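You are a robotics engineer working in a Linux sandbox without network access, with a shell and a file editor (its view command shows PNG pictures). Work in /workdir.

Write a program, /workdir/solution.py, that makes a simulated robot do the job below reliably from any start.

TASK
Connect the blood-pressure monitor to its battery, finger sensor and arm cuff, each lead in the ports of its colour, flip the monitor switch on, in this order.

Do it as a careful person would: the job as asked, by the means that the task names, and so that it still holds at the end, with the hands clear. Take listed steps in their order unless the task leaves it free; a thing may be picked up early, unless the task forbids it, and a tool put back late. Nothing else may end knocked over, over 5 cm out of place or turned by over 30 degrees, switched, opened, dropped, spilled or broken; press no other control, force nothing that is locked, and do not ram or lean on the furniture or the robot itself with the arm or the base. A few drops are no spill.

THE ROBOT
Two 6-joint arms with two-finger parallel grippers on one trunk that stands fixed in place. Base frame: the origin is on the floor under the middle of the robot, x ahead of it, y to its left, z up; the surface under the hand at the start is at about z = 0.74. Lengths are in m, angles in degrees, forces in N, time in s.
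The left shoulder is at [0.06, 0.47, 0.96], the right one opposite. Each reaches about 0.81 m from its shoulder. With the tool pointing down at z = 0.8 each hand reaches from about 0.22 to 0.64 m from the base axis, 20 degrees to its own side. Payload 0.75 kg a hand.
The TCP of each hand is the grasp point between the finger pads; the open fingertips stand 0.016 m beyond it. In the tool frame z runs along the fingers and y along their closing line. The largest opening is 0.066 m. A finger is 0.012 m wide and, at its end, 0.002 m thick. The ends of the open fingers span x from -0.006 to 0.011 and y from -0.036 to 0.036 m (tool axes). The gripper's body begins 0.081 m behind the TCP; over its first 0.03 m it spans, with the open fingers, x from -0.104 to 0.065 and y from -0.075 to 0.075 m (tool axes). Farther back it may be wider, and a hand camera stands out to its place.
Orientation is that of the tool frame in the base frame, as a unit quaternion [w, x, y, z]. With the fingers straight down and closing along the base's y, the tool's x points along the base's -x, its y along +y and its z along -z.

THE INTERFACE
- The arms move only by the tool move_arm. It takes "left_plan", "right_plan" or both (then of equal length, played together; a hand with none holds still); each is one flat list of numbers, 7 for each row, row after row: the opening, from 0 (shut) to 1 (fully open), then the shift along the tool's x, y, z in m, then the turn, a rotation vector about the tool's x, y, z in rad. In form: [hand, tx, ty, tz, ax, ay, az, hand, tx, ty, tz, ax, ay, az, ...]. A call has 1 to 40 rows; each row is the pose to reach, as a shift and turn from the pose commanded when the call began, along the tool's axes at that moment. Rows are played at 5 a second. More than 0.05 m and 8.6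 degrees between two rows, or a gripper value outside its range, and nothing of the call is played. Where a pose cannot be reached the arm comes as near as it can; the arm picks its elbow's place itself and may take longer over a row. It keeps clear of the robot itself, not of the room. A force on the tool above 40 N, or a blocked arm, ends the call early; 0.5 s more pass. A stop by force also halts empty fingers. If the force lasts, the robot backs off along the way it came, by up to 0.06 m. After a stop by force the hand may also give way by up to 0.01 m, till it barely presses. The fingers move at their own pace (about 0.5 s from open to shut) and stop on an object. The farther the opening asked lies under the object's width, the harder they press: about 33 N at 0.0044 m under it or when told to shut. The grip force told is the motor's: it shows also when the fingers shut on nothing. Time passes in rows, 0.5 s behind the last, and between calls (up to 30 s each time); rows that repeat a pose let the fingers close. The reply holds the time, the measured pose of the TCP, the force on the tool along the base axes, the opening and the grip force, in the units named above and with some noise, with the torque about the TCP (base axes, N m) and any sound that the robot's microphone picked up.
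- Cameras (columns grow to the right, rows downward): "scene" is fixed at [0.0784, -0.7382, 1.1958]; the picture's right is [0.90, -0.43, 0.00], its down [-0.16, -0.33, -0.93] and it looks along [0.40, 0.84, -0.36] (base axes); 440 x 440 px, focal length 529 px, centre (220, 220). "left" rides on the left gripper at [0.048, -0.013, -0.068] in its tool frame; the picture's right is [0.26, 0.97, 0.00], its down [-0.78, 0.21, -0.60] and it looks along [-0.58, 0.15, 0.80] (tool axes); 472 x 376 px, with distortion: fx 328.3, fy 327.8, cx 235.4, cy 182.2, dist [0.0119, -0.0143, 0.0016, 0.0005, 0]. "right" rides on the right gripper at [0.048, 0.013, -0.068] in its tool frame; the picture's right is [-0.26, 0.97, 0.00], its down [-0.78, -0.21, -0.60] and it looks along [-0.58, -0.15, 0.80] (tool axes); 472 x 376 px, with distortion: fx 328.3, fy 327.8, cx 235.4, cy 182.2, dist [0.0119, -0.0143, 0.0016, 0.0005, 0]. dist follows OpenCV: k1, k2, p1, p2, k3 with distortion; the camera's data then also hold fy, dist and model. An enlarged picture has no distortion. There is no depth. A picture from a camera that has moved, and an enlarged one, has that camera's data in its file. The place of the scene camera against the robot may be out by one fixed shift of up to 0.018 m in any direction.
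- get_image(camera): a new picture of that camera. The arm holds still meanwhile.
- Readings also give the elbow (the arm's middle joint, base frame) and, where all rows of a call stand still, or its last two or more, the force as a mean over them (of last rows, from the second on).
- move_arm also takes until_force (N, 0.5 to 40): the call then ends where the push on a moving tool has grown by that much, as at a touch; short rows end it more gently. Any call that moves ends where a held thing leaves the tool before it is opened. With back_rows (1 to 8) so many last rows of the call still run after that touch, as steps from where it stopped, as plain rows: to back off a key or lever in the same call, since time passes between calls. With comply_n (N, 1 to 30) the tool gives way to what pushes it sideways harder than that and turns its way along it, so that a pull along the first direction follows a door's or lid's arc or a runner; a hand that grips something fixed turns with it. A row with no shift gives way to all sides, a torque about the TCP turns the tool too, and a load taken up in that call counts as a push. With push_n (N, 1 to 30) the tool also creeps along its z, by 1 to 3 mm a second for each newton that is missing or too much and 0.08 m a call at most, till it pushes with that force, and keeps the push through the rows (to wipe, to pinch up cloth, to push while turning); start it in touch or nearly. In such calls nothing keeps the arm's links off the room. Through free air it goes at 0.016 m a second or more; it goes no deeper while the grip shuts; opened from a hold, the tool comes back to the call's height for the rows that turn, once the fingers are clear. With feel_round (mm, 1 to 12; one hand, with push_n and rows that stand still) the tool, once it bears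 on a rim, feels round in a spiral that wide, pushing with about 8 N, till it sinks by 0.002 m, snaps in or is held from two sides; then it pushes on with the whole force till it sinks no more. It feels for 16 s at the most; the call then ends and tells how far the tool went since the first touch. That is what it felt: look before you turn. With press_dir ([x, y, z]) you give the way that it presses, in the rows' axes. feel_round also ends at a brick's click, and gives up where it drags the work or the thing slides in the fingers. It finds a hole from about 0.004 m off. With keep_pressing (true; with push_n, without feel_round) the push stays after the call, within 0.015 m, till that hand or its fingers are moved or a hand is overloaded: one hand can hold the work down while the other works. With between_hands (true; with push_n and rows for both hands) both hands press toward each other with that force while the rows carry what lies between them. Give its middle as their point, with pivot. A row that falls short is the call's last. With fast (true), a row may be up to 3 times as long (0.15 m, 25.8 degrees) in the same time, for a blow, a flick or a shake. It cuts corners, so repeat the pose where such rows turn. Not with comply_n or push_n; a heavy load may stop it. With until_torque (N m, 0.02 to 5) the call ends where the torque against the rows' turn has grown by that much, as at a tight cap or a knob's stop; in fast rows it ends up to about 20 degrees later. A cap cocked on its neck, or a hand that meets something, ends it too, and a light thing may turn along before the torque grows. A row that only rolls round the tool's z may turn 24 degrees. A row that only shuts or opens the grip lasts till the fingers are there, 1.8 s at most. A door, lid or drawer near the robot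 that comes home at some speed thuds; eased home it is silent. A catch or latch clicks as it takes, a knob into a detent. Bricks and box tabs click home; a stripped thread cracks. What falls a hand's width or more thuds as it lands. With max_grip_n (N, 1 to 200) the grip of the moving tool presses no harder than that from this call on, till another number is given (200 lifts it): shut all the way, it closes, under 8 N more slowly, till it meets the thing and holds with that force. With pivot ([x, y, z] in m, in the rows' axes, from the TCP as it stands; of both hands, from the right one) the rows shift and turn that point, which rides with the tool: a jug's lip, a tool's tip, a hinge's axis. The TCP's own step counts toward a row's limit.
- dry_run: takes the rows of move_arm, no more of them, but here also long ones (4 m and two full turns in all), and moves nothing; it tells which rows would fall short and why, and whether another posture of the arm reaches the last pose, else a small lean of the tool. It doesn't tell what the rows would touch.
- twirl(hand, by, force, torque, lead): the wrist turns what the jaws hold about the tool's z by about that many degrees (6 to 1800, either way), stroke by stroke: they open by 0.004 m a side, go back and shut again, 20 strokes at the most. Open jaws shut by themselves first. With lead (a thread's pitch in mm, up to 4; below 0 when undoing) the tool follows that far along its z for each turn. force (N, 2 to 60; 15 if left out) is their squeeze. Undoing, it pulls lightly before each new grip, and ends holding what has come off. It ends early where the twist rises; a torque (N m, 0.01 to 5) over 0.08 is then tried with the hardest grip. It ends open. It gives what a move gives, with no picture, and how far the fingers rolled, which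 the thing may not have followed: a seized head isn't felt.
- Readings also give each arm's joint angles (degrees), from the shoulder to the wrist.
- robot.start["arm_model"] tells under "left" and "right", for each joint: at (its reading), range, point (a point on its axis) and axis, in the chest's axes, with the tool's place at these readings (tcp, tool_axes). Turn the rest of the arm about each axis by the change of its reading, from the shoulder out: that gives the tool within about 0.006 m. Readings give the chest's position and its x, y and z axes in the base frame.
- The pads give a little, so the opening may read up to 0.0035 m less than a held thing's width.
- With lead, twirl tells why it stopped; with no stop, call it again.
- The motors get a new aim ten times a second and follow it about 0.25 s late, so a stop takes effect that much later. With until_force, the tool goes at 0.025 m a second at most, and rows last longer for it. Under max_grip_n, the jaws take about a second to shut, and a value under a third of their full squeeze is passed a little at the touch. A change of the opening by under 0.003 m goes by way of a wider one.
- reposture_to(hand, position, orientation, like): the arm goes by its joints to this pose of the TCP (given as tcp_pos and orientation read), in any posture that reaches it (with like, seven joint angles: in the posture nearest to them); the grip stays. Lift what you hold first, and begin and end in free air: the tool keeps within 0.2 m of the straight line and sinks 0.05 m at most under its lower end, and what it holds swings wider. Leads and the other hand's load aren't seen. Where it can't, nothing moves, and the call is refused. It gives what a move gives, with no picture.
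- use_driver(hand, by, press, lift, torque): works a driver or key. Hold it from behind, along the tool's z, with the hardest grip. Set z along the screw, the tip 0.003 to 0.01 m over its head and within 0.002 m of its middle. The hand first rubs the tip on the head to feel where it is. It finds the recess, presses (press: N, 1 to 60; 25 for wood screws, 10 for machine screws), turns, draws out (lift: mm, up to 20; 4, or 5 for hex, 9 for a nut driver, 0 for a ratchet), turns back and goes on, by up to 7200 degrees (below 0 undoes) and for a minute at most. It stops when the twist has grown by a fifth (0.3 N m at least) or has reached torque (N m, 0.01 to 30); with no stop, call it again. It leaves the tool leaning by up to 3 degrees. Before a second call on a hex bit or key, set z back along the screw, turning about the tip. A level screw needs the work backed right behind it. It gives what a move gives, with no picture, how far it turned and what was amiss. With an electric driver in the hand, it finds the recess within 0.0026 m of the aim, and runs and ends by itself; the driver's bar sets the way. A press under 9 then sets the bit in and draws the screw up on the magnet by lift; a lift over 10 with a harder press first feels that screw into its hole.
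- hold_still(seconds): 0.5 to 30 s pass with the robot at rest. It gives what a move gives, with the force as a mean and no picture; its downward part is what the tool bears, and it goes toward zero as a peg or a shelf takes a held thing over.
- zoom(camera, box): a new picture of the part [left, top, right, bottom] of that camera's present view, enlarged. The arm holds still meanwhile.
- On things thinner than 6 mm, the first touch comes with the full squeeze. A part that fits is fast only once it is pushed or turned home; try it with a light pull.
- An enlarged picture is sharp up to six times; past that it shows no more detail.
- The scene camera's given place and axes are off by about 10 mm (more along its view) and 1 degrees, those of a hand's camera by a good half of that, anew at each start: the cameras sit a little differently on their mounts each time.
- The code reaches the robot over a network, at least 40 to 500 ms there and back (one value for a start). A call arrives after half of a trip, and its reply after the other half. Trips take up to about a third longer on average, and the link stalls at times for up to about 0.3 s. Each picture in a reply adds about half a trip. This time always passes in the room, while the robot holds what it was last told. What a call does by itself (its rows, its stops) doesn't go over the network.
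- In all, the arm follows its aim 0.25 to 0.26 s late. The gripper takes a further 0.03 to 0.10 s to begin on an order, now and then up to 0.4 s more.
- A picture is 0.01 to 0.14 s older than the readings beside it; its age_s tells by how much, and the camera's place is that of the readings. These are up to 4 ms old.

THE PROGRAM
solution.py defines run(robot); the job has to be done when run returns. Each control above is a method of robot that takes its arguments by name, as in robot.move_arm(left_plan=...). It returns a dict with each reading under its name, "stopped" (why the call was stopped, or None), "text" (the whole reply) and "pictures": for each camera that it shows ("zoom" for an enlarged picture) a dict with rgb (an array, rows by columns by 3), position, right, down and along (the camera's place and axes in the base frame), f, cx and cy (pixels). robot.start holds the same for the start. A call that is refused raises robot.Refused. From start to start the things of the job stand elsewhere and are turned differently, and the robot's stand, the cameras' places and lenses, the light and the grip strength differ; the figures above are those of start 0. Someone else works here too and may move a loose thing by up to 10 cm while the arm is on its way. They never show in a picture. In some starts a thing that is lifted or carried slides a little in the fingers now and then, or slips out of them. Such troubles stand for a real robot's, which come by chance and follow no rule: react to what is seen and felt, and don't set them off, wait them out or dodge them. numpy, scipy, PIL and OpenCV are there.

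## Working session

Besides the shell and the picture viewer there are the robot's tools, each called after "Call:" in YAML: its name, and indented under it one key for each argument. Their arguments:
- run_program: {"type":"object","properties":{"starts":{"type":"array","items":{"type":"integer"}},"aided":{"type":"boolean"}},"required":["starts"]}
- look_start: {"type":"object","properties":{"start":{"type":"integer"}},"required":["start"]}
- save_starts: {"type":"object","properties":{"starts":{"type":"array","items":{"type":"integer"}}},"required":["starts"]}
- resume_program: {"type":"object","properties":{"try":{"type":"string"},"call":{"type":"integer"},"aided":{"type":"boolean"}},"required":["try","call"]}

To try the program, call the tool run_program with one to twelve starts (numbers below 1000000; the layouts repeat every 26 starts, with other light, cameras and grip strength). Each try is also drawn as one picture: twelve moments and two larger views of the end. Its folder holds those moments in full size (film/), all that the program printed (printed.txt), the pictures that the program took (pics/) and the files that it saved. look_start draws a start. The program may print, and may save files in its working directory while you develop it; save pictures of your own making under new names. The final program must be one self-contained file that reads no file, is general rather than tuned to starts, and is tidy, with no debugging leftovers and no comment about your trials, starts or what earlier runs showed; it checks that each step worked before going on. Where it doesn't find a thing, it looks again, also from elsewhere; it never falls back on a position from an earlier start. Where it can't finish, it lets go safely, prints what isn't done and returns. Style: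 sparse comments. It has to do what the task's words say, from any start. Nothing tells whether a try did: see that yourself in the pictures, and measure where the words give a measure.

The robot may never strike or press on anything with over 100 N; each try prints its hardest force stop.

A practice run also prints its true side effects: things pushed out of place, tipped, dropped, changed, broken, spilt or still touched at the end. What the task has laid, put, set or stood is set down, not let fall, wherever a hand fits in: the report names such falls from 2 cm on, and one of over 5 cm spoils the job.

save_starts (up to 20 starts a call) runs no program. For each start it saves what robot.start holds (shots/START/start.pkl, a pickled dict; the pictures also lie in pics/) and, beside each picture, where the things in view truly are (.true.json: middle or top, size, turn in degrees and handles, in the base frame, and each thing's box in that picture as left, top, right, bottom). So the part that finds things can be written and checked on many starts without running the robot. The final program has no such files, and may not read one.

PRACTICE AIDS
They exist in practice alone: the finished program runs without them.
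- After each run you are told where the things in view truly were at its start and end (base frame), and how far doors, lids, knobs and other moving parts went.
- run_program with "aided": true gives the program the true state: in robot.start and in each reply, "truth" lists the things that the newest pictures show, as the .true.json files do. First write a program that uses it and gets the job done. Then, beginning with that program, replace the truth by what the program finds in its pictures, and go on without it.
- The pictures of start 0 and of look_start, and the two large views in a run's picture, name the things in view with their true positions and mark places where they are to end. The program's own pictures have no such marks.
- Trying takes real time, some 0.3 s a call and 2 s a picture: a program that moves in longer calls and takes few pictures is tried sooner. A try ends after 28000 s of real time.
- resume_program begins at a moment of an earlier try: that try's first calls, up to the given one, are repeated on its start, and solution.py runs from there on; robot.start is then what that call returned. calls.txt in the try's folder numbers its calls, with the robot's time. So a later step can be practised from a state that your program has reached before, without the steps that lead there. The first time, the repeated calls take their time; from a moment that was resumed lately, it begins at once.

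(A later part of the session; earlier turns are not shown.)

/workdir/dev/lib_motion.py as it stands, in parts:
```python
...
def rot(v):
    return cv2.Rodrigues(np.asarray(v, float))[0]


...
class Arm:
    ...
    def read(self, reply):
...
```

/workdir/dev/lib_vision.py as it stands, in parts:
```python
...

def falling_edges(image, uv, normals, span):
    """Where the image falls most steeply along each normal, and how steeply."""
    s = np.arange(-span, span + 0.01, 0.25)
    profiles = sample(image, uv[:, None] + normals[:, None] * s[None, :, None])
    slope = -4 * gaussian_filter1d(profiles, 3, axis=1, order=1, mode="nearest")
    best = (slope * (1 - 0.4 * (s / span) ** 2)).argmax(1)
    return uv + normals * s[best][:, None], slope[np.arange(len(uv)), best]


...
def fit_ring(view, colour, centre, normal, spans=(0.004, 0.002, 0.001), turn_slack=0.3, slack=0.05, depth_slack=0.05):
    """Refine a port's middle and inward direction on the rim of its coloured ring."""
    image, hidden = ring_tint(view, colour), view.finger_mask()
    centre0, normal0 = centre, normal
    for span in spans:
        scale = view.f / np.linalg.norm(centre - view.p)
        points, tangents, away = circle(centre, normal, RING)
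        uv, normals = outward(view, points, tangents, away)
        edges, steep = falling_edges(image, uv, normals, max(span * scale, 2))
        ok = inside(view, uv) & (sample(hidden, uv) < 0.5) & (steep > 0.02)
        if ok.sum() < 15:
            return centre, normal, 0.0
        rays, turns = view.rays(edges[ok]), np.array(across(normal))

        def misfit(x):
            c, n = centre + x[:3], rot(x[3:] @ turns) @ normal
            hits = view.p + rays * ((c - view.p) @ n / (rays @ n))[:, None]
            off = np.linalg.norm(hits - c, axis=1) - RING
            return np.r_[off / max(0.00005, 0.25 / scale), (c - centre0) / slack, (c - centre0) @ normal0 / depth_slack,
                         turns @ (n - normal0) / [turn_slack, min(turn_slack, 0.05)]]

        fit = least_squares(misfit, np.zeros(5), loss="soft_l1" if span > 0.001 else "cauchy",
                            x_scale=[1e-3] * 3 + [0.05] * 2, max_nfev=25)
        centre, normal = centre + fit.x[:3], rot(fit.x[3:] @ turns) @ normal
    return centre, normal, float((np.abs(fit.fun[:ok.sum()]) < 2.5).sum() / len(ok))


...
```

```bash
cd /workdir/dev; cat mk.sh hook.sh off.py replay.py v1.py tr.py e1.py; ls ../runs/012_start17 ../runs/013_start17; head -c 600 ../solution.py; wc -l ../solution.py
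```

```text
cd /workdir; cat dev/lib_motion.py dev/lib_vision.py dev/lib_hand.py "$@" > solution.py; python3 -m py_compile solution.py
# usage: hook.sh RUN N hookfile   (old run's own code + fresh rec.py + hook)
cd /workdir; sed '/^# ---- dev only ----/,$d' runs/$1_*/solution.py > solution.py; cat dev/rec.py dev/$3 >> solution.py; echo "REPLAY=('$1',$2)" >> solution.py; python3 -m py_compile solution.py
import sys,pickle,glob,json,time
for f in ('lib_motion','lib_vision'): exec(open(f'/workdir/dev/{f}.py').read())
from mont import mont
np.set_printoptions(precision=2,suppress=True,linewidth=170)
def q2R(q):
    w,*v=unit(q); return rot(2*np.arctan2(np.linalg.norm(v),w)*unit(v))
def bright(v): return np.ascontiguousarray((255*(v.rgb[...,::-1]/255.)**0.6).astype(np.uint8))
def dots(im,uv,c=(0,0,255),r=1):
    for u in uv:
        if np.all(np.abs(u)<5000): cv2.circle(im,tuple(np.round(u).astype(int)),r,c,-1)
def startview(s,side):
    st=pickle.load(open(f'/workdir/shots/{s}/start.pkl','rb'))
    p,R,gap=np.array(st[side+'_tcp_pos']),q2R(st[side+'_orientation']),st[side+'_finger_gap']
    v=View(st['pictures'][side]).moved(R.T,-R.T@p)
    m,q=fit_mount(v,gap); w=m.moved(R,p); w.hand=(p,R,gap)
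    w.white=np.median(w.rgb[:100,140:330].reshape(-1,3),axis=0)
    return w,q,(m.p-v.p)*1e3
def truth(s):
    th={}
    for c in ['scene','left','right']:
        for t in json.load(open(f'/workdir/shots/{s}/pics/000_{c}.true.json'))['things']: th[(t['name'],tuple(t['centre']))]=t
    return list(th.values())
def loadlog(run):
    out=[]
    for tag,d,a in pickle.load(open(glob.glob(f'/workdir/runs/{run}*/log.pkl')[0],'rb')):
        v=View.__new__(View); v.__dict__=d; out.append((tag,v,a))
    return out
exec(open('/workdir/dev/lib_hand.py').read())
def run(robot): pass
exec(open('/workdir/dev/rec.py').read())
def loadrec(run):
    """yields (index, name, kw, reply, view or None) with hands calibrated at their first get_image"""
    old=pickle.load(open(glob.glob(f'/workdir/runs/{run}*/rec.pkl')[0],'rb'))
    class R: pass
    rb=R(); rb.start=_unpack(old['start'])
    H={s:Hand(rb,s) for s in('left','right')}; done=set(); out=[]
    for i,(n,kw,r) in enumerate(old['log']):
        if isinstance(r,str): continue
        r=_unpack(r); v=None
        if n=='move_arm':
            for s,h in H.items():
                h.read(r)
                if s+'_plan' in kw: h.opening=kw[s+'_plan'][-7]
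        elif n in('get_image','zoom') and kw['camera']!='scene':
            h=H[kw['camera']]; pic=list(r['pictures'].values())[0]
            if h.side not in done:
                done.add(h.side); h.look=lambda h=h,pic=pic:h.placed(pic); h.calibrate()
            v=h.placed(pic); v.side=h.side; v.opening=h.opening
        out.append((i+1,n,kw,r,v))
    return out
"""offline replay of a run with its own solution.py; usage: g=load('012'); patch; go(g,'012')"""
import glob,sys
def load(run,own=True):
    g={'__name__':'sol'}; f=glob.glob(f'/workdir/runs/{run}*/solution.py')[0] if own else '/workdir/solution.py'
    exec(compile(open(f).read(),f,'exec'),g); return g
def go(g,run,n=10**6):
    import pickle
    g['REPLAY']=(run,min(n,len(pickle.load(open(glob.glob(f'/workdir/runs/{run}*/rec.pkl')[0],'rb'))['log'])))
    try: g['run'](None)
    except SystemExit as e: print(e)
from off import *
run=sys.argv[1]; Z={i:v for i,n,kw,r,v in loadrec(run) if v}; sel=eval(sys.argv[2])
mont([bright(Z[i]) for i in sel],int(sys.argv[3]) if len(sys.argv)>3 else 4,'m.png',float(sys.argv[4]) if len(sys.argv)>4 else 0.75,labels=sel)
import sys,pickle,glob,numpy as np
old=pickle.load(open(glob.glob(f'/workdir/runs/{sys.argv[1]}*/rec.pkl')[0],'rb')); last={}
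for i,(n,kw,r) in enumerate(old['log']):
    if isinstance(r,str): print(i+1,'REFUSED',n,r[:150]); continue
    if r.get('stopped'): print(i+1,'STOP',r['stopped'][:70])
    if not r['pictures']: continue
    for t in r.get('truth',[]):
        if t['name'] in('battery pack','blood-pressure monitor','finger sensor','arm cuff'):
            v=np.r_[np.array(t['centre'][:2])*1e3,t['yaw']+90]
            if t['name'] not in last or np.abs(v-last[t['name']]).max()>1.5: print(i+1,t['name'],v.round()); last[t['name']]=v
def HOOK(v):
    plug,port=v['Plug'],v['Port']; hand=plug.hand; NOTES.clear()
    print('at',plug.offset(port)[0]*1e3,plug.offset(port)[1]*1e3)
    for k in range(2):
        r=REC.move_arm(left_plan=[0.0]*7*3,push_n=12,feel_round=4,press_dir=held_axis(plug.tilt).tolist()); hand.read(r)
        print(r['time_s'],plug.offset(port)[0]*1e3,plug.offset(port)[1]*1e3,hand.force,[l[:260] for l in r['text'].split('\n') if not l.startswith(('time_s','left_','left j','right','chest'))])
        hand.look(); print([(t['centre'],t['yaw'],t.get('tilt')) for t in REC.truth if t['name'] in('black plug','battery pack')])
../runs/012_start17:
calls.txt
film
film.png
notes.txt
pics
printed.txt
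rec.pkl
solution.py

../runs/013_start17:
calls.txt
film
film.png
notes.txt
pics
printed.txt
rec.pkl
solution.py
import copy
import itertools

import numpy as np
import cv2
from scipy.ndimage import gaussian_filter1d, map_coordinates
from scipy.optimize import least_squares, nnls

TABLE = 0.74
UP = np.array([0.0, 0.0, 1.0])
MAX_GAP = 0.066


def unit(v):
    v = np.asarray(v, float)
    return v / np.linalg.norm(v, axis=-1, keepdims=True)


def rot(v):
    return cv2.Rodrigues(np.asarray(v, float))[0]


def rotvec(R):
    return cv2.Rodrigues(np.asarray(R, float))[0].ravel()


def orthonormal(M):
    u, _, v = np.linalg.svd(np.asarray(M, float))
    return u @ v


def heading(yaw):
    return np.array([n1158 ../solution.py
```

View /workdir/start0/pics/000_scene.png

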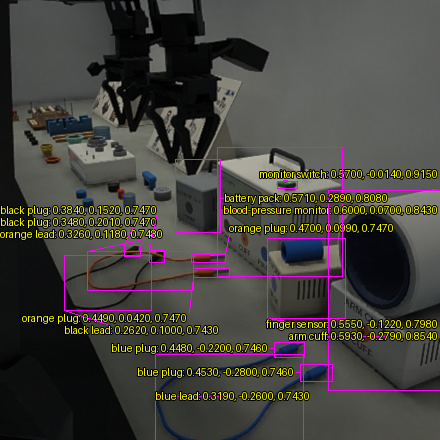

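```bash
cd /workdir/dev; python3 - <<'E'
s=open('lib_vision.py').read()
old=s[s.index("            return np.r_[off / max(0.00005, 0.25 / scale), (c - centre0) / slack"):s.index("        centre, normal = centre + fit.x[:3], rot(fit.x[3:] @ turns) @ normal")]
new='''            return np.r_[soften(off / max(0.00005, 0.25 / scale), span <= 0.001), (c - centre0) / slack,
                         (c - centre0) @ normal0 / depth_slack, turns @ (n - normal0) / [turn_slack, min(turn_slack, 0.03)]]

        fit = least_squares(misfit, np.zeros(5), x_scale=[1e-3] * 3 + [0.05] * 2, max_nfev=25)
'''
s=s.replace(old,new)
s=s.replace("return centre, normal, float((np.abs(fit.fun[:ok.sum()]) < 2.5).sum() / len(ok))","return centre, normal, float((np.abs(fit.fun[:ok.sum()]) < soften(2.5, span <= 0.001)).sum() / len(ok))")
s=s.replace('''def falling_edges(''','''def soften(r, strongly):
    """Residuals reshaped so that stray edges weigh little."""
    return np.sign(r) * np.sqrt(np.log1p(r * r) if strongly else 2 * np.hypot(1, r) - 2)


def falling_edges(''')
open('lib_vision.py','w').write(s)
E
cat o1.py; python3 o1.py 2>&1 | tail -40
```

```text
from off import *
Z={i:v for i,n,kw,r,v in loadrec('012') if v}
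for i,col,c,t in((41,'black',[6.4,0,10.9],45),(43,'black',[6.4,0,10.9],45),(48,'black',[6.4,0,10.9],45),(55,'black',[6.4,0,10.9],45),(148,'black',[6.2,0,10.3],45.4),(162,'black',[6.2,0,10.3],45.4),(207,'blue',[6.4,0,11.5],45.1),(247,'blue',[9.8,0,13.3],45.7),(291,'blue',[5.7,0,12.3],44.9),(302,'blue',[5.7,0,12.3],44.9)):
    c,t,q=fit_held(Z[i],col,np.array(c)*1e-3,np.radians(t)); print(i,c*1e3,np.degrees(t).round(1),q)
for i in(369,370,372,373): f=find_rocker(Z[i],0.915,0); print(f and (f[0]*1e3,f[1][2]*57.3,f[2]))
for i,y in((5,.27),(7,.09),(10,-.09),(12,-.27)):
  if i in Z:
    for col in PLUGS: print(i,col,[(round(s,2),(c*1e3).round(),round(np.degrees(yaw_of(n)))) for s,c,n in find_rings(Z[i],col,np.array([.52,y,.785]),heading(0),0.13)])
print(find_rings(Z[113],'black',np.array([.554,.126,.784]),heading(0),0.05))
f=find_rings(Z[113],'black',np.array([.554,.126,.784]),heading(0),0.05)[0]; print(refind_ring(Z[114],'black',f[1],heading(yaw_of(f[2])),0.003,spans=(0.004,0.003,0.002,0.001)))
print(refind_plug(Z[342],'orange',np.array([.469,.02,.75]),heading(-0.1),0.014))
41 [ 6.1   0.41 10.73] 45.1 [0.7  0.76]
43 [ 5.86  0.34 10.59] 43.8 [0.7  0.24]
48 [ 6.75  0.29 11.1 ] 50.3 [0.62 0.93]
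55 [ 6.76  0.19 11.11] 50.6 [0.65 1.  ]
148 [ 6.27  0.29 10.34] 44.2 [0.68 0.95]
162 [ 6.44  0.22 10.44] 45.9 [0.7  0.53]
207 [ 6.21 -0.38 11.41] 42.0 [0.61 0.75]
247 [ 7.88 -0.09 12.49] 44.1 [0.65 1.  ]
291 [ 5.33 -0.27 12.12] 43.8 [0.73 0.96]
302 [ 5.43 -0.23 12.17] 44.7 [0.73 1.  ]
(array([574.09,   0.05, 923.47]), array([ 3.14, -8.25, 56.62]), np.float64(-0.007649984780590901))
(array([571.2 ,  -1.92, 925.68]), array([ 3.47, -8.65, 56.54]), np.float64(-0.0071556429238558115))
(array([568.67,  -5.08, 924.34]), array([ 5.19, -9.04, 56.34]), np.float64(-0.0068803210504081724))
(array([567.99,  -5.72, 925.19]), array([ 3.68, -8.88, 56.49]), np.float64(-0.006928172989521105))
5 black [(np.float64(1.0), array([508., 269., 785.]), -7), (np.float64(0.71), array([546., 273., 755.]), -1)]
5 blue []
5 orange []
7 black [(np.float64(1.0), array([555., 127., 785.]), -9)]
7 blue [(np.float64(0.46), array([555., -33., 761.]), -9)]
7 orange [(np.float64(0.99), array([546.,  49., 780.]), -9)]
10 black []
10 blue [(np.float64(1.0), array([ 530., -101.,  786.]), -2), (np.float64(0.98), array([524.,  21., 791.]), -3)]
10 orange [(np.float64(0.98), array([ 536., -257.,  777.]), -11), (np.float64(0.73), array([ 563., -271.,  755.]), -8)]
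12 black [(np.float64(0.58), array([ 568., -418.,  767.]), -58)]
12 blue []
12 orange [(np.float64(0.99), array([ 532., -253.,  789.]), -12)]
[(np.float64(0.9859001062435778), array([0.53, 0.13, 0.79]), array([ 0.99, -0.16,  0.04]))]
(array([0.53, 0.13, 0.79]), array([ 0.99, -0.16,  0.04]), 1.0)
(array([0.45, 0.03, 0.75]), array([ 0.99, -0.16,  0.03]), 0.7619047619047619)
```

```bash
cd /workdir; sh dev/mk.sh dev/main.py dev/rec.py
```

```text
(no output)
```

Call:
run_program:
  starts: [17,8,0]
  aided: true

```text
start 17: the program ran to its end; ended at 507 s after 398 calls; force stops 7, the hardest at 40 N; side effects: none; picture: runs/014_start17/film.png
truly, at the start (base frame, m): orange lead middle [0.321, 0.015, 0.743]; orange plug middle [0.462, 0.035, 0.747], turned -94.0 degrees; orange plug middle [0.458, -0.025, 0.747], turned -94.0 degrees; black lead middle [0.262, 0.184, 0.743]; black plug middle [0.388, 0.225, 0.747], turned -85.0 degrees; black plug middle [0.393, 0.166, 0.747], turned -85.0 degrees; blue lead middle [0.32, -0.244, 0.743]; blue plug middle [0.44, -0.183, 0.746], turned -76.0 degrees; blue plug middle [0.454, -0.241, 0.746], turned -76.0 degrees; monitor switch middle [0.552, -0.016, 0.915], turned to -10.0 degrees (shut -10.0, open 10.0); arm cuff middle [0.581, -0.287, 0.854], turned -103.0 degrees; finger sensor middle [0.586, -0.126, 0.798], turned -93.0 degrees; blood-pressure monitor middle [0.588, 0.065, 0.843], turned -94.0 degrees
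truly, at the end (base frame, m): orange lead middle [0.402, -0.087, 0.761]; orange plug middle [0.52, 0.07, 0.785], turned -94.0 degrees; orange plug middle [0.513, -0.271, 0.785], turned -104.0 degrees; black lead middle [0.37, 0.212, 0.759]; black plug middle [0.479, 0.284, 0.785], turned -90.0 degrees; black plug middle [0.515, 0.146, 0.785], turned -94.0 degrees; blue lead middle [0.38, -0.068, 0.759]; blue plug middle [0.506, -0.004, 0.785], turned -94.0 degrees; blue plug middle [0.511, -0.121, 0.785], turned -94.0 degrees; monitor switch middle [0.553, -0.017, 0.915], turned to -10.0 degrees (shut -10.0, open 10.0); blood-pressure monitor middle [0.589, 0.065, 0.843], turned -94.0 degrees; finger sensor middle [0.588, -0.126, 0.798], turned -94.0 degrees; arm cuff middle [0.581, -0.287, 0.854], turned -103.0 degrees; battery pack middle [0.558, 0.282, 0.808], turned -92.0 degrees
truly, parts that move: monitor switch turns from -10 (shut) to 10 (open) degrees: -10 at the start, -10 to -10 on the way, -10 at the end
Traceback (most recent call last):
  File "solution.py", line 1150, in run
    try: _run(REC)
         ~~~~^^^^^
  File "solution.py", line 1098, in run
    note('taken switch', job.switch_on())  #D
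                         ~~~~~~~~~~~~~^^
  File "solution.py", line 1079, in switch_on
    hand.move(spot + 0.012 * UP - pose @ finger, pose, 0.008)
    ~~~~~~~~~^^^^^^^^^^^^^^^^^^^^^^^^^^^^^^^^^^^^^^^^^^^^^^^^
  File "solution.py", line 163, in move
    raise Failed("stopped on the way")
<run_path>.Failed: stopped on the way

148   FEEL 1.9 [ 0.1  1.3 -1.2]  stopped in row 3 (right hand): the force on the tool passed its limit at 40 N (the reading 187.2
204 FAILED blue plug slid in the fingers
392 taken [True, True, True, True, True, True]

start 8: the program ran to its end; ended at 592 s after 450 calls; force stops 0; side effects: none; picture: runs/014_start8/film.png
truly, at the start (base frame, m): orange lead middle [0.28, -0.005, 0.744]; orange plug middle [0.391, 0.085, 0.747], turned -61.0 degrees; orange plug middle [0.419, 0.032, 0.747], turned -66.0 degrees; black lead middle [0.312, 0.238, 0.743]; black plug middle [0.439, 0.277, 0.747], turned -86.0 degrees; black plug middle [0.443, 0.217, 0.747], turned -86.0 degrees; blue lead middle [0.314, -0.135, 0.743]; blue plug middle [0.448, -0.138, 0.746], turned -104.0 degrees; blue plug middle [0.434, -0.196, 0.746], turned -104.0 degrees; monitor switch middle [0.57, -0.014, 0.915], turned to -10.0 degrees (shut -10.0, open 10.0); arm cuff middle [0.575, -0.278, 0.854], turned -85.0 degrees; blood-pressure monitor middle [0.6, 0.07, 0.843], turned -90.0 degrees; finger sensor middle [0.6, -0.125, 0.798], turned -90.0 degrees
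truly, at the end (base frame, m): orange lead middle [0.349, 0.037, 0.751]; orange plug middle [0.531, 0.07, 0.785], turned -90.0 degrees; orange plug middle [0.428, -0.079, 0.748], turned -116.0 degrees; black lead middle [0.317, 0.23, 0.743]; black plug middle [0.447, 0.281, 0.747], turned -81.0 degrees; black plug middle [0.444, 0.217, 0.747], turned -78.0 degrees; blue lead middle [0.392, -0.074, 0.762]; blue plug middle [0.523, -0.005, 0.785], turned -90.0 degrees; blue plug middle [0.523, -0.125, 0.785], turned -90.0 degrees; monitor switch middle [0.57, -0.014, 0.915], turned to -10.0 degrees (shut -10.0, open 10.0); blood-pressure monitor middle [0.6, 0.07, 0.843], turned -90.0 degrees; finger sensor middle [0.6, -0.125, 0.798], turned -90.0 degrees; arm cuff middle [0.575, -0.278, 0.854], turned -85.0 degrees; float dome middle [0.425, 0.46, 0.757], turned 90.0 degrees; battery pack middle [0.584, 0.294, 0.808], turned -75.0 degrees; control knob middle [0.335, 0.515, 0.749], turned 90.0 degrees
truly, parts that move: monitor switch turns from -10 (shut) to 10 (open) degrees: -10 at the start, -10 to -10 on the way, -10 at the end
Traceback (most recent call last):
  File "solution.py", line 1150, in run
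    try: _run(REC)
         ~~~~^^^^^
  File "solution.py", line 1098, in run
    note('taken switch', job.switch_on())  #D
                         ~~~~~~~~~~~~~^^
  File "solution.py", line 1074, in switch_on
    top, R, mark = observe()
                   ~~~~~~~^^
  File "solution.py", line 1068, in observe
    raise Failed("switch not clear")
<run_path>.Failed: switch not clear

 51 FAILED black plug slid in the fingers
 65 FAILED black plug not clear
102 FAILED black plug slid in the fingers
141 FAILED black plug slid in the fingers
170 FAILED black plug slid in the fingers
269   FEEL 15.1 [0.1 0.9 0.6] heard: snap stopped in row 3 (right hand): it sank and bears again, or is held from two sides; the com 341.2
282 FAILED orange port not seen
353 FAILED orange plug slid in the fingers
445 taken [False, False, True, True, True, False]

start 0: the program ran to its end; ended at 776 s after 535 calls; force stops 4, the hardest at 40 N; side effects: none; picture: runs/014_start0/film.png
truly, at the start (base frame, m): orange lead middle [0.326, 0.118, 0.748]; orange plug middle [0.47, 0.099, 0.747], turned -110.0 degrees; orange plug middle [0.449, 0.042, 0.747], turned -110.0 degrees; black lead middle [0.262, 0.1, 0.743]; black plug middle [0.348, 0.201, 0.747], turned -54.0 degrees; black plug middle [0.384, 0.152, 0.747], turned -54.0 degrees; blue lead middle [0.319, -0.26, 0.743]; blue plug middle [0.448, -0.22, 0.746], turned -85.0 degrees; blue plug middle [0.453, -0.28, 0.746], turned -85.0 degrees; monitor switch middle [0.57, -0.014, 0.915], turned to -10.0 degrees (shut -10.0, open 10.0); finger sensor middle [0.555, -0.122, 0.798], turned -105.0 degrees; blood-pressure monitor middle [0.6, 0.07, 0.843], turned -90.0 degrees; arm cuff middle [0.593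, -0.279, 0.854], turned -91.0 degrees; battery pack middle [0.571, 0.289, 0.808], turned -79.0 degrees
truly, at the end (base frame, m): orange lead middle [0.419, -0.101, 0.762]; orange plug middle [0.53, 0.069, 0.785], turned -89.0 degrees; orange plug middle [0.531, -0.279, 0.785], turned -91.0 degrees; black lead middle [0.362, 0.128, 0.751]; black plug middle [0.521, 0.144, 0.785], turned -90.0 degrees; black plug middle [0.429, 0.159, 0.747], turned -47.0 degrees; blue lead middle [0.464, -0.168, 0.761]; blue plug middle [0.522, -0.006, 0.785], turned -89.0 degrees; blue plug middle [0.476, -0.156, 0.785], turned -75.0 degrees; monitor switch middle [0.571, -0.016, 0.915], turned to 10.0 degrees (shut -10.0, open 10.0); finger sensor middle [0.551, -0.136, 0.798], turned -75.0 degrees; float dome middle [0.425, 0.46, 0.757], turned 90.0 degrees; battery pack middle [0.571, 0.289, 0.808], turned -79.0 degrees; arm cuff middle [0.6, -0.279, 0.854], turned -90.0 degrees; control knob middle [0.335, 0.515, 0.749], turned 90.0 degrees; blood-pressure monitor middle [0.6, 0.07, 0.843], turned -90.0 degrees
truly, parts that move: monitor switch turns from -10 (shut) to 10 (open) degrees: -10 at the start, -10 to 10 on the way, 10 at the end
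 23 FAILED black plug not seen
 49 FAILED black plug slid in the fingers
107 FAILED black plug not found
118 FAILED black plug not found
158   FEEL 2.4 [ 0.   1.9 -0.8]  stopped in row 3 (right hand): the force on the tool passed its limit at 40 N (the reading 224.7
187   FEEL 1.4 [0.  1.8 0.2]  stopped in row 3 (right hand): the force on the tool passed its limit at 40 N (the reading 261.7
205   FEEL 1.4 [-0.  11.  -8.7]  stopped in row 3 (right hand): the force on the tool passed its limit at 40 N (the reading 286.9
214 FAILED blue plug would not go home
290 FAILED blue plug slid in the fingers
460 FAILED orange plug slid in the fingers
499   FEEL 16.9 [ 0.   0.9 -0.3]  stopped in row 3 (right hand): it sank and bears again, or is held from two sides; the com 723.5
520 taken [False, True, True, True, True, True]
534 taken switch True
```

```bash
ls /workdir/runs
```

```text
003_start0
004_start7
005_start8
006_start1
006_start8
007_start8
008_start8
009_start8
010_start8
011_start8
012_start17
013_start17
014_start0
014_start17
014_start8
```

```bash
cd /workdir; cut -c1-150 runs/014_start17/notes.txt | sed -n 1,140p
```

```text
 12 black (np.float64(1.0), [510, 271, 785]) (np.float64(0.8), [541, 277, 759]) (np.float64(0.63), [541, 123, 776]) (np.float64(0.99), [560, 132, 783]
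 12 blue (np.float64(0.98), [537, -24, 778]) (np.float64(0.99), [532, -102, 782]) (np.float64(0.99), [524, 19, 788]) (np.float64(0.86), [551, -93, 775
 12 orange (np.float64(0.99), [548, 53, 780]) (np.float64(1.0), [535, -253, 784])
 12 == black call 12
 15 loose 0.19 (2.48, [405, 160, 747], 0) (2.48, [399, 218, 747], 3)
 20 port [491.5 268.9 788.1] [56.9 -6.6  1.5] 1.0
 22 plugs (2.44, [391, 212, 747], 0) (2.25, [376, 155, 751], -5)
 23 plug [ -2.  -11.3  83. ] [-41.1  -4.7  39.6] 0.88
 25 plug [ 3.  -2.5 27.4] [-42.   -0.2  39. ] 0.76
 29 plug [ 4.6  0.5 12.1] [-40.6   0.1  40.4] 0.86
 29 lying [ 4.6  0.  12.1] 44.8
 32 held [ 4.8  0.5 12.2] 44.4 [70 88] 0.61
 34 held [ 4.9  0.5 12.3] 45.0 [74 70] 0.11
 34 track [-1.4 -2.1 -1.8] 0.31
 36 held [ 4.2  0.4 11.9] 41.4 [73 33] 0.24
 36 track [0.7 2.1 0.2] 0.31
 36 aim -28.8 [-0.4 -2.8  1.9]
 38 held [ 4.8  0.4 12.2] 45.2 [65 23] 0.24
 38 track [0.1 1.2 0.1] 0.27
 38 aim -14.7 [-0.2 -1.8  0.9]
 39 aim -9.0 [-0.  -0.2 -0.3]
 41 held [ 4.2  0.3 11.9] 42.1 [69 44] 0.32
 41 track [ 0.1  0.5 -0.2] 0.23
 41 aim -4.8 [0. 0. 0.]
 42   feed -3.0 -2.9 [-0.1 -1.1 -0.6] [-9.   5.4  6.9] 
 43   feed -1.5 -1.5 [ 0.   0.3 -0.6] [-6.7  3.2  5.4] 
 44   feed 0.0 -0.7 [ 0.   0.2 -0.9] [-6.2  3.8  7.4] 
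 45   feed 1.5 0.4 [ 0.2  1.3 -0.3] [-9.3  6.   3.9] 
 46   feed 3.0 2.1 [ 0.1  0.9 -0.4] [-11.8   7.4   6.1] 
 47   feed 4.5 2.8 [ 0.1  1.1 -0.3] [-11.8   8.    8.6] 
 48   feed 6.0 4.2 [ 0.2  1.3 -0.6] [-15.2   8.2   6.2] 
 49   push 2 2.0 5.2 [ 0.2  1.3 -0.6] [-17.8   7.6   9. ]  
 50   push 5 1.5 5.9 [ 0.2  1.6 -0.8] [-15.9   6.3   3.3]  
 51   push 8 1.2 7.2 [ 0.2  1.6 -1. ] [-19.7   7.    6.2]  
 52   push 8 1.8 9.3 [ 0.2  1.7 -0.9] [-21.6   6.4   9.4]  
 53   push 8 2.6 11.5 [ 0.3  2.1 -0.8] [-21.4   6.2   8.5] heard: snap 
 56 == black call 56
 60 loose 0.16 (2.47, [408, 157, 747], -16)
 65 port [527.4 132.3 790.4] [56.6 -8.9  1.7] 1.0
 68 port [525.8 131.9 790. ] [56.5 -9.3  2.3] 1.0
 70 plugs (2.46, [396, 151, 746], -18)
 71 plug [  2.9 -13.8  84. ] [-41.4  -2.   39.6] 0.93
 73 plug [ 4.  -1.5 29.5] [-41.8  -0.1  39.2] 0.74
 77 plug [ 6.2  0.3 10.8] [-40.2   0.3  40.8] 0.88
 77 lying [ 6.2  0.  10.8] 45.5
 80 held [ 5.7  0.5 10.6] 43.6 [77 94] 0.5
 82 held [ 5.7  0.4 10.6] 43.8 [ 70 100] 0.08
 82 track [ 0.1 -3.2 -1.8] 0.43
 84 held [ 5.8  0.3 10.6] 45.2 [77 58] 0.31
 84 track [-0.8  1.9  0.3] 0.37
 84 aim -30.5 [ 0.2  0.8 -1.9]
 86 held [ 5.3  0.4 10.4] 41.7 [77 57] 0.16
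 86 track [ 0.3  1.6 -0.1] 0.28
 86 aim -15.7 [-0.1 -0.7  0.3]
 87 aim -9.0 [-0.5 -2.7  0.2]
 89 held [ 5.2  0.3 10.3] 41.5 [70 70] 0.24
 89 track [ 0.2  0.9 -0.2] 0.24
 89 aim -5.0 [-0.2 -1.1  0.6]
 90   feed -3.0 -2.6 [0.  0.2 0.2] [-10.7   8.1   6.1] 
 91   feed -1.5 -0.2 [0.  0.3 1. ] [-9.6 10.6  5.6] 
 92   feed 0.0 -0.2 [ 0.1  0.3 -0.8] [-9.2  9.3  6.6] 
 93   feed 1.5 1.0 [ 0.1  0.3 -0.4] [-10.1   9.1   7.4] 
 94   feed 3.0 2.6 [ 0.2  0.8 -0.6] [-12.   11.8   6.8] 
 95   feed 4.5 4.0 [ 0.1  0.7 -0.5] [-11.7   9.6   7.7] 
 96   feed 6.0 4.3 [ 0.1  0.7 -0.5] [-14.3  10.9   8.6] 
 97   push 2 2.0 5.4 [ 0.2  1.2 -0.7] [-17.5  12.5   8.4]  
 98   push 2 1.6 5.8 [ 0.2  1.3 -0.7] [-18.8  13.1   8.6]  
 99   push 5 1.0 6.3 [ 0.2  1.  -0.8] [-16.6   8.    7.6]  
100   push 8 1.0 7.3 [ 0.3  1.3 -1. ] [-18.2  11.    9.2]  
101   push 11 1.5 9.1 [ 0.3  1.4 -0.9] [-22.5  11.4   5.8]  
102   push 11 2.3 11.3 [ 0.3  1.8 -0.9] [-23.6  11.7   7.8] heard: snap 
105 == blue call 105
110 loose -0.19 (2.48, [448, -162, 747], 14) (2.48, [464, -221, 747], 13)
115 port [507.5 -13.2 788.6] [57.1 -4.8  1.4] 1.0
118 port [507.8 -12.8 787.9] [57.1 -4.7  1.4] 1.0
120 plugs (2.48, [444, -184, 751], 14) (2.23, [461, -245, 752], 15)
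121 plug [ -4.  -18.4  79.2] [-42.9  -0.4  38. ] 0.98
123 plug [ 1.3  3.5 28.2] [-43.6  -0.1  37.2] 0.95
127 plug [ 5.2 -0.5 12.9] [-40.6  -0.3  40.4] 0.98
127 lying [ 5.2 -0.  12.9] 44.9
130 held [ 4.3 -0.3 12.5] 41.8 [ 48 100] 0.51
134 held [ 4.4 -0.3 12.5] 42.3 [72 87] 0.08
134 track [ 0.3  1.4 -0.9] 0.48
136 held [ 4.4 -0.3 12.6] 42.5 [72 91] 0.1
136 track [-0.8 -0.1 -0.5] 0.44
136 aim -27.7 [-0.2 -2.3 -0.2]
138 held [ 4.3 -0.5 12.5] 41.0 [68 84] 0.22
138 track [-0.  -0.1 -0.1] 0.3
138 aim -16.5 [ 0.1  0.8 -0.3]
139 aim -8.3 [-0.  -0.5 -0.1]
141 held [ 4.3 -0.5 12.5] 40.9 [72 76] 0.21
141 track [ 0.   0.3 -0.3] 0.26
141 aim -4.7 [-0.  -0.4  0.2]
142   feed -3.0 -3.1 [0.  0.1 0.3] [-14.  -20.3   5.4] 
143   feed -1.5 -1.4 [-0.  -0.4  0.5] [-6.9 -9.4  3.5] 
144   feed 0.0 -1.2 [-0.  -0.3  0.5] [ -9.9 -14.3   4.9] 
145   feed 1.5 0.7 [0.  0.4 0.3] [-12.3 -22.2   4.5] 
146   feed 3.0 1.7 [ 0.1  1.1 -0.3] [-13.8 -22.5   5.4] 
147   feed 4.5 1.9 [ 0.1  1.2 -0.4] [-15.7 -24.    5.7] 
148   FEEL 1.9 [ 0.1  1.3 -1.2]  stopped in row 3 (right hand): the force on the tool passed its limit at 40 N (the reading 187.2
152 held [ 4.4 -0.3 12.6] 40.9 [66 91] 0.26
152 track [0.7 0.4 1.5] 0.78
154 held [ 4.5 -0.2 12.6] 41.9 [68 95] 0.15
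154 track [ 0.5 -1.1 -1. ] 0.31
154 aim -30.1 [0.  2.4 7.2]
156 held [ 4.5 -0.3 12.6] 41.8 [70 95] 0.19
156 track [ 0.   0.5 -0.2] 0.29
156 aim -16.8 [0.1 2.  1.4]
157 aim -9.0 [-0.  -0.1  0.2]
159 held [ 4.5 -0.3 12.6] 41.8 [73 91] 0.14
159 track [ 0.   0.  -0.6] 0.26
159 aim -4.0 [-0.  -0.2  0.5]
160   feed -2.5 -2.2 [-0.  -0.3  0.3] [-11.5 -17.2   4.6] 
161   feed -1.0 -1.1 [-0.  -0.7 -0.3] [-12.9 -19.7   4.1] 
162   feed 0.5 0.0 [-0.   0.1  0.5] [-12.4 -19.6   5. ] 
163   feed 2.0 1.7 [0.  0.4 0. ] [-12.3 -17.8   5.1] 
164   feed 3.5 2.7 [-0.  -0.1  0.2] [-13.6 -21.6   4.6] 
165   feed 5.0 4.6 [0.  0.1 0.1] [-7.1 -7.4  6.3] 
166   push 2 2.0 6.1 [-0.  -0.6 -0.1] [-16.7 -24.8   4.6]  
167   push 2 2.0 6.5 [-0.  -0.6 -0.1] [-16.9 -20.6   5.4]  
168   push 5 1.0 7.9 [-0.  -0.6 -0.3] [-6.1 -0.5  5.1]  
169   push 5 1.9 8.4 [-0.  -0.6 -0.3] [-15.8 -13.4   5.3]  
170   push 8 1.0 8.9 [-0.  -0.6 -0.6] [-23.1 -23.9   5. ]  
171   push 11 1.1 9.5 [-0.1 -0.9 -0.4] [-23.5 -18.2   5.6]  
172   push 14 1.0 13.4 [-0.1 -1.1 -0.4] [-24.2 -20.6   3.5] heard: snap 
175 == blue call 175
179 loose -0.22 (2.48, [463, -217, 747], -41)
184 port [ 513.1 -130.4  790.3] [57.2 -3.1  1.9] 1.0
186 plugs (2.47, [443, -250, 751], -45)
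187 plug [-13.1 -30.8  89.2] [-42.3  -1.5  38.6] 0.95
189 plug [ 9.7  8.2 28.2] [-41.8   0.   39.2] 0.95
193 plug [ 7.1 -3.  10.5] [-40.6  -0.4  40.4] 0.95
196 plug [ 5.3 -0.7 12.6] [-40.8  -0.9  40.2] 0.95
196 lying [ 5.3 -0.  12.6] 44.6
199 held [ 4.  -0.1 12. ] 44.0 [ 74 100] 1.28
204 FAILED blue plug slid in the fingers
204 == blue call 204
208 loose -0.22 (2.48, [465, -212, 747], -42)
213 port [ 513.6 -130.6  790.7] [57.2 -3.   1.9] 1.0
215 plugs (2.47, [446, -245, 750], -44)
```

View /workdir/runs/014_start17/film.png

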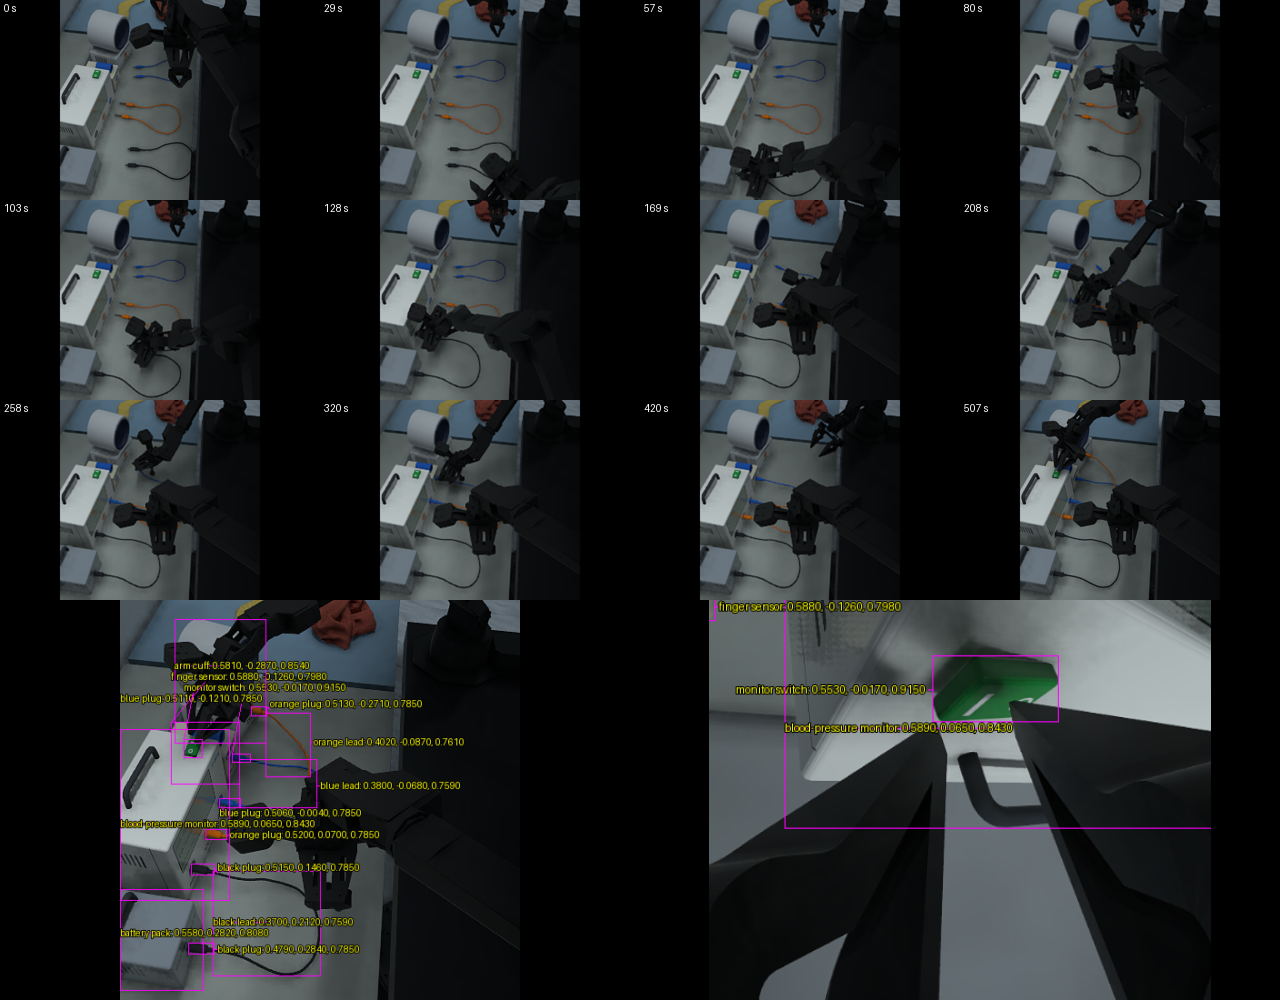

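```bash
cd /workdir; cut -c1-130 runs/014_start17/notes.txt | sed -n '141,$p' | grep -v -e ' held' -e ' plug \[' ; cd dev; python3 tr.py 014_start17
```

```text
225 lying [ 4.7  0.  12.6] 45.5
232 track [ 0.4  2.2 -1.2] 0.57
234 track [-0.3 -0.5 -0.3] 0.46
234 aim -28.1 [-0.  -2.1 -2. ]
236 track [ 0.  -0.  -0.5] 0.3
236 aim -15.4 [-0.1 -1.1  0.1]
237 aim -9.2 [ 0.1  1.2 -0.1]
239 track [ 0.  -0.1 -0.4] 0.23
239 aim -4.4 [0.  1.4 1.6]
240   feed -2.9 -2.2 [-0.  -0.1  0.1] [ -9.4 -12.7   5.8] 
241   feed -1.4 -1.1 [0.  0.4 0.2] [-10.9 -11.7   5.1] 
242   feed 0.1 0.9 [-0.  -0.2  0.5] [-11.1 -10.5   4.7] 
243   feed 1.6 2.0 [-0.  -0.2  0.9] [-8.2 -8.   4. ] 
244   feed 3.1 3.6 [-0.  -0.7 -0.1] [-11.2 -12.    4.7] 
245   feed 4.6 5.4 [-0.  -0.4 -0.3] [-8.1 -7.1  4.1] 
246   push 2 2.0 6.3 [-0.  -0.5 -0.2] [-11.4  -8.3   7.3]  
247   push 5 1.4 8.1 [-0.  -0.6 -0.5] [-12.9  -9.9   4.6]  
248   push 5 2.4 9.4 [-0.  -0.6 -0.6] [-15.7 -10.4   5.8]  
249   push 5 1.8 9.7 [-0.  -0.6 -0.7] [-15.2  -9.6   5.5]  
250   push 8 1.0 10.8 [-0.  -0.7 -1. ] [-20.  -14.8   7.5]  
251   push 8 1.6 11.2 [ 0.  -0.6 -1. ] [-21.7 -16.5   7.6]  
252   push 11 1.0 12.6 [-0.  -0.4 -0.5] [-22.1 -12.1   6.3]  
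253   push 11 1.9 14.3 [ 0.  -0.2 -0.8] [-23.4 -13.6   6.1]  
254   push 11 2.2 16.8 [ 0.   0.1 -1.1] [-22.7 -12.9   5.8] heard: snap 
257 == orange call 257
261 loose -0.01 (2.48, [458, 58, 747], -2) (2.48, [456, -2, 747], -3)
266 port [522.9  58.2 791.9] [56.6 -9.   1.2] 1.0
269 port [520.7  57.5 790.6] [56.5 -9.2  1.5] 1.0
271 plugs (2.45, [456, 22, 748], -9)
284 lying [ 6.2 -0.  10.6] 45.0
289 track [-1.  -5.5 -1.1] 0.46
291 track [1.3 2.4 1.1] 0.6
291 aim -31.8 [-0.7 -5.4 -6.1]
293 track [ 0.3  1.7 -0.7] 0.37
293 aim -15.8 [-0.1 -1.  -1.4]
294 aim -8.4 [0.2 1.1 0.3]
296 track [ 0.2  1.2 -0.4] 0.37
296 aim -5.2 [-0.2 -1.4  0.2]
297   feed -3.0 -2.6 [-0.1 -0.2  0.7] [-9.8 11.8  4. ] 
298   feed -1.5 -0.6 [-0.2 -0.6  2.6] [-7.9  8.9  5.4] 
299   feed 0.0 0.3 [-0.2 -1.2  0.8] [-10.5  13.8   4.1] 
300   feed 1.5 1.8 [-0.2 -0.9  0.7] [-8.1  7.8  6. ] 
301   feed 3.0 3.8 [0.  0.4 0.7] [-11.2  14.    4.5] 
302   feed 4.5 5.0 [0.1 0.4 0.5] [-10.   12.8   5.1] 
303   push 2 2.0 7.0 [0.2 1.1 0.5] [-11.4  12.6   4.5]  
304   push 2 2.5 9.0 [0.2 1.4 0.4] [-12.2  13.6   6.1]  
305   push 2 2.5 10.6 [0.2 1.3 0.3] [-15.6  15.6   7.2]  
306   push 2 2.1 11.5 [0.2 1.3 0.1] [-17.9  17.    7.3]  
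307   push 5 1.4 12.7 [ 0.2  1.4 -0. ] [-13.5  11.1   5.9]  
308   push 5 1.6 13.0 [ 0.2  1.5 -0. ] [-16.1  12.4   6.6]  
309   push 8 1.0 14.8 [ 0.3  1.8 -0. ] [-17.5  12.1   3.9]  
310   push 8 2.3 16.7 [ 0.3  2.  -0.2] [-20.9  17.3   7.1]  
311   push 8 2.4 17.5 [ 0.3  2.  -0.2] [-22.5  18.2   6.9]  
312   push 11 1.3 18.9 [ 0.3  2.  -0.3] [-18.2   8.4   7. ]  
313   push 11 1.9 20.6 [ 0.4  2.4 -0.7] [-24.5  18.4   5.7]  
314   push 11 2.2 22.0 [ 0.5  2.6 -1.1] [-24.8  17.8   6.3]  
315   push 11 2.0 22.9 [ 0.4  2.5 -0.9] [-23.6  15.9   5.8]  
316   push 14 1.3 24.4 [ 0.5  3.  -1.1] [-22.2  13.6   6.5]  
317   push 14 2.1 27.5 [ 0.5  3.2 -1.3] [-24.   13.    5.4]  
318   push 14 3.0 29.8 [ 0.6  3.3 -1.5] [-31.1  22.2   8.3] heard: snap 
321 == orange call 321
326 loose -0.0 (2.48, [456, -3, 747], 0)
331 port [ 513.2 -278.   792.8] [ 55.7 -13.2   2.9] 1.0
334 port [ 510.7 -279.6  791.5] [ 55.7 -13.4   2.3] 1.0
336 plugs (2.41, [446, -34, 749], -1)
349 lying [ 3.4 -0.  12.9] 44.5
356 track [1.9 3.2 1.1] 0.52
358 track [-0.5  0.  -0.5] 0.51
358 aim -28.5 [-0.4 -1.3  1.8]
360 track [-0.1 -0.5 -1. ] 0.5
360 aim -15.1 [0.2 0.8 0.3]
361 aim -8.7 [0.1 0.6 0.7]
363 track [-0.1 -0.3 -0.1] 0.41
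363 aim -4.8 [-0.2 -1.1 -0.1]
364   feed -3.0 -3.2 [-0.2 -1.  -0.2] [-10.4  -7.2   6.2] 
365   feed -1.5 -2.3 [-0.2 -0.9 -0.7] [-9.6 -6.3  6.2] 
366   feed 0.0 -1.6 [ 0.1 -0.  -1.3] [-9.4 -7.8  5.4] 
367   feed 1.5 -0.0 [ 0.2  0.6 -0.4] [-9.9 -7.8  4.8] 
368   feed 3.0 2.5 [-0.1 -0.3  0.2] [-9.2 -6.6  4.4] 
369   feed 4.5 3.7 [0.1 0.3 0.4] [-13.6  -7.6   8.4] 
370   feed 6.0 5.6 [-0.1 -0.2  0.4] [-10.5  -6.4   5.9] 
371   push 2 2.0 7.7 [-0.1 -0.4  0.2] [-11.1  -7.2   4.7]  
372   push 2 2.6 9.7 [-0.1 -0.6 -0.1] [-12.9  -6.3   6.3]  
373   push 2 2.5 10.7 [-0.1 -0.5 -0.1] [-13.5  -8.    6.5]  
374   push 5 1.5 12.2 [-0.2 -0.7 -0.2] [-16.7  -6.4   8.5]  
375   push 5 2.0 13.0 [-0.1 -0.7 -0.3] [-17.1  -6.1   8.7]  
376   push 8 1.3 14.8 [-0.2 -0.8 -0.3] [-16.1  -6.5   7.3]  
377   push 8 2.3 17.4 [-0.2 -0.9 -0.6] [-17.6  -6.3   6.6]  
378   push 8 3.0 18.9 [-0.2 -0.9 -1. ] [-23.9  -9.4   7.5]  
379   push 8 2.0 19.5 [-0.2 -0.8 -1.1] [-25.9  -7.6   8.4]  
380   push 11 1.1 20.8 [-0.1 -0.9 -1.8] [-23.5  -6.    7. ]  
381   push 11 1.8 21.1 [-0.2 -1.  -2.1] [-26.3  -6.2   8.1]  
382   push 14 1.0 23.0 [-0.2 -1.  -1.9] [-21.6  -2.8   7.5]  
383   push 14 2.4 25.1 [-0.2 -1.2 -2.1] [-23.2  -4.2   7.2]  
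384   push 14 2.6 28.1 [-0.2 -1.2 -2.1] [-24.1  -5.4   4.9]  
385   push 14 3.0 31.1 [-0.2 -1.1 -2.5] [-26.1  -5.9   6. ] heard: snap 
392 taken [True, True, True, True, True, True]
397 rocker (array([550.9,  -6.9, 924.3]), array([ 4. , -8.2, 56.6]), np.float64(-0.0060908807534918435))
3 arm cuff [ 581. -287.  -13.]
3 battery pack [558. 282.  -2.]
3 finger sensor [ 586. -126.   -3.]
3 blood-pressure monitor [588.  65.  -4.]
30 STOP stopped in row 1 (left hand): the force on the tool passed its limit a
128 STOP stopped in row 1 (right hand): the force on the tool passed its limit 
148 STOP stopped in row 3 (right hand): the force on the tool passed its limit 
191 STOP stopped in row 1 (right hand): the force on the tool passed its limit 
226 STOP stopped in row 1 (right hand): the force on the tool passed its limit 
261 finger sensor [ 588. -126.   -4.]
350 STOP stopped in row 1 (right hand): the force on the tool passed its limit 
398 STOP stopped in row 2 (right hand): the force on the tool passed its limit 
```

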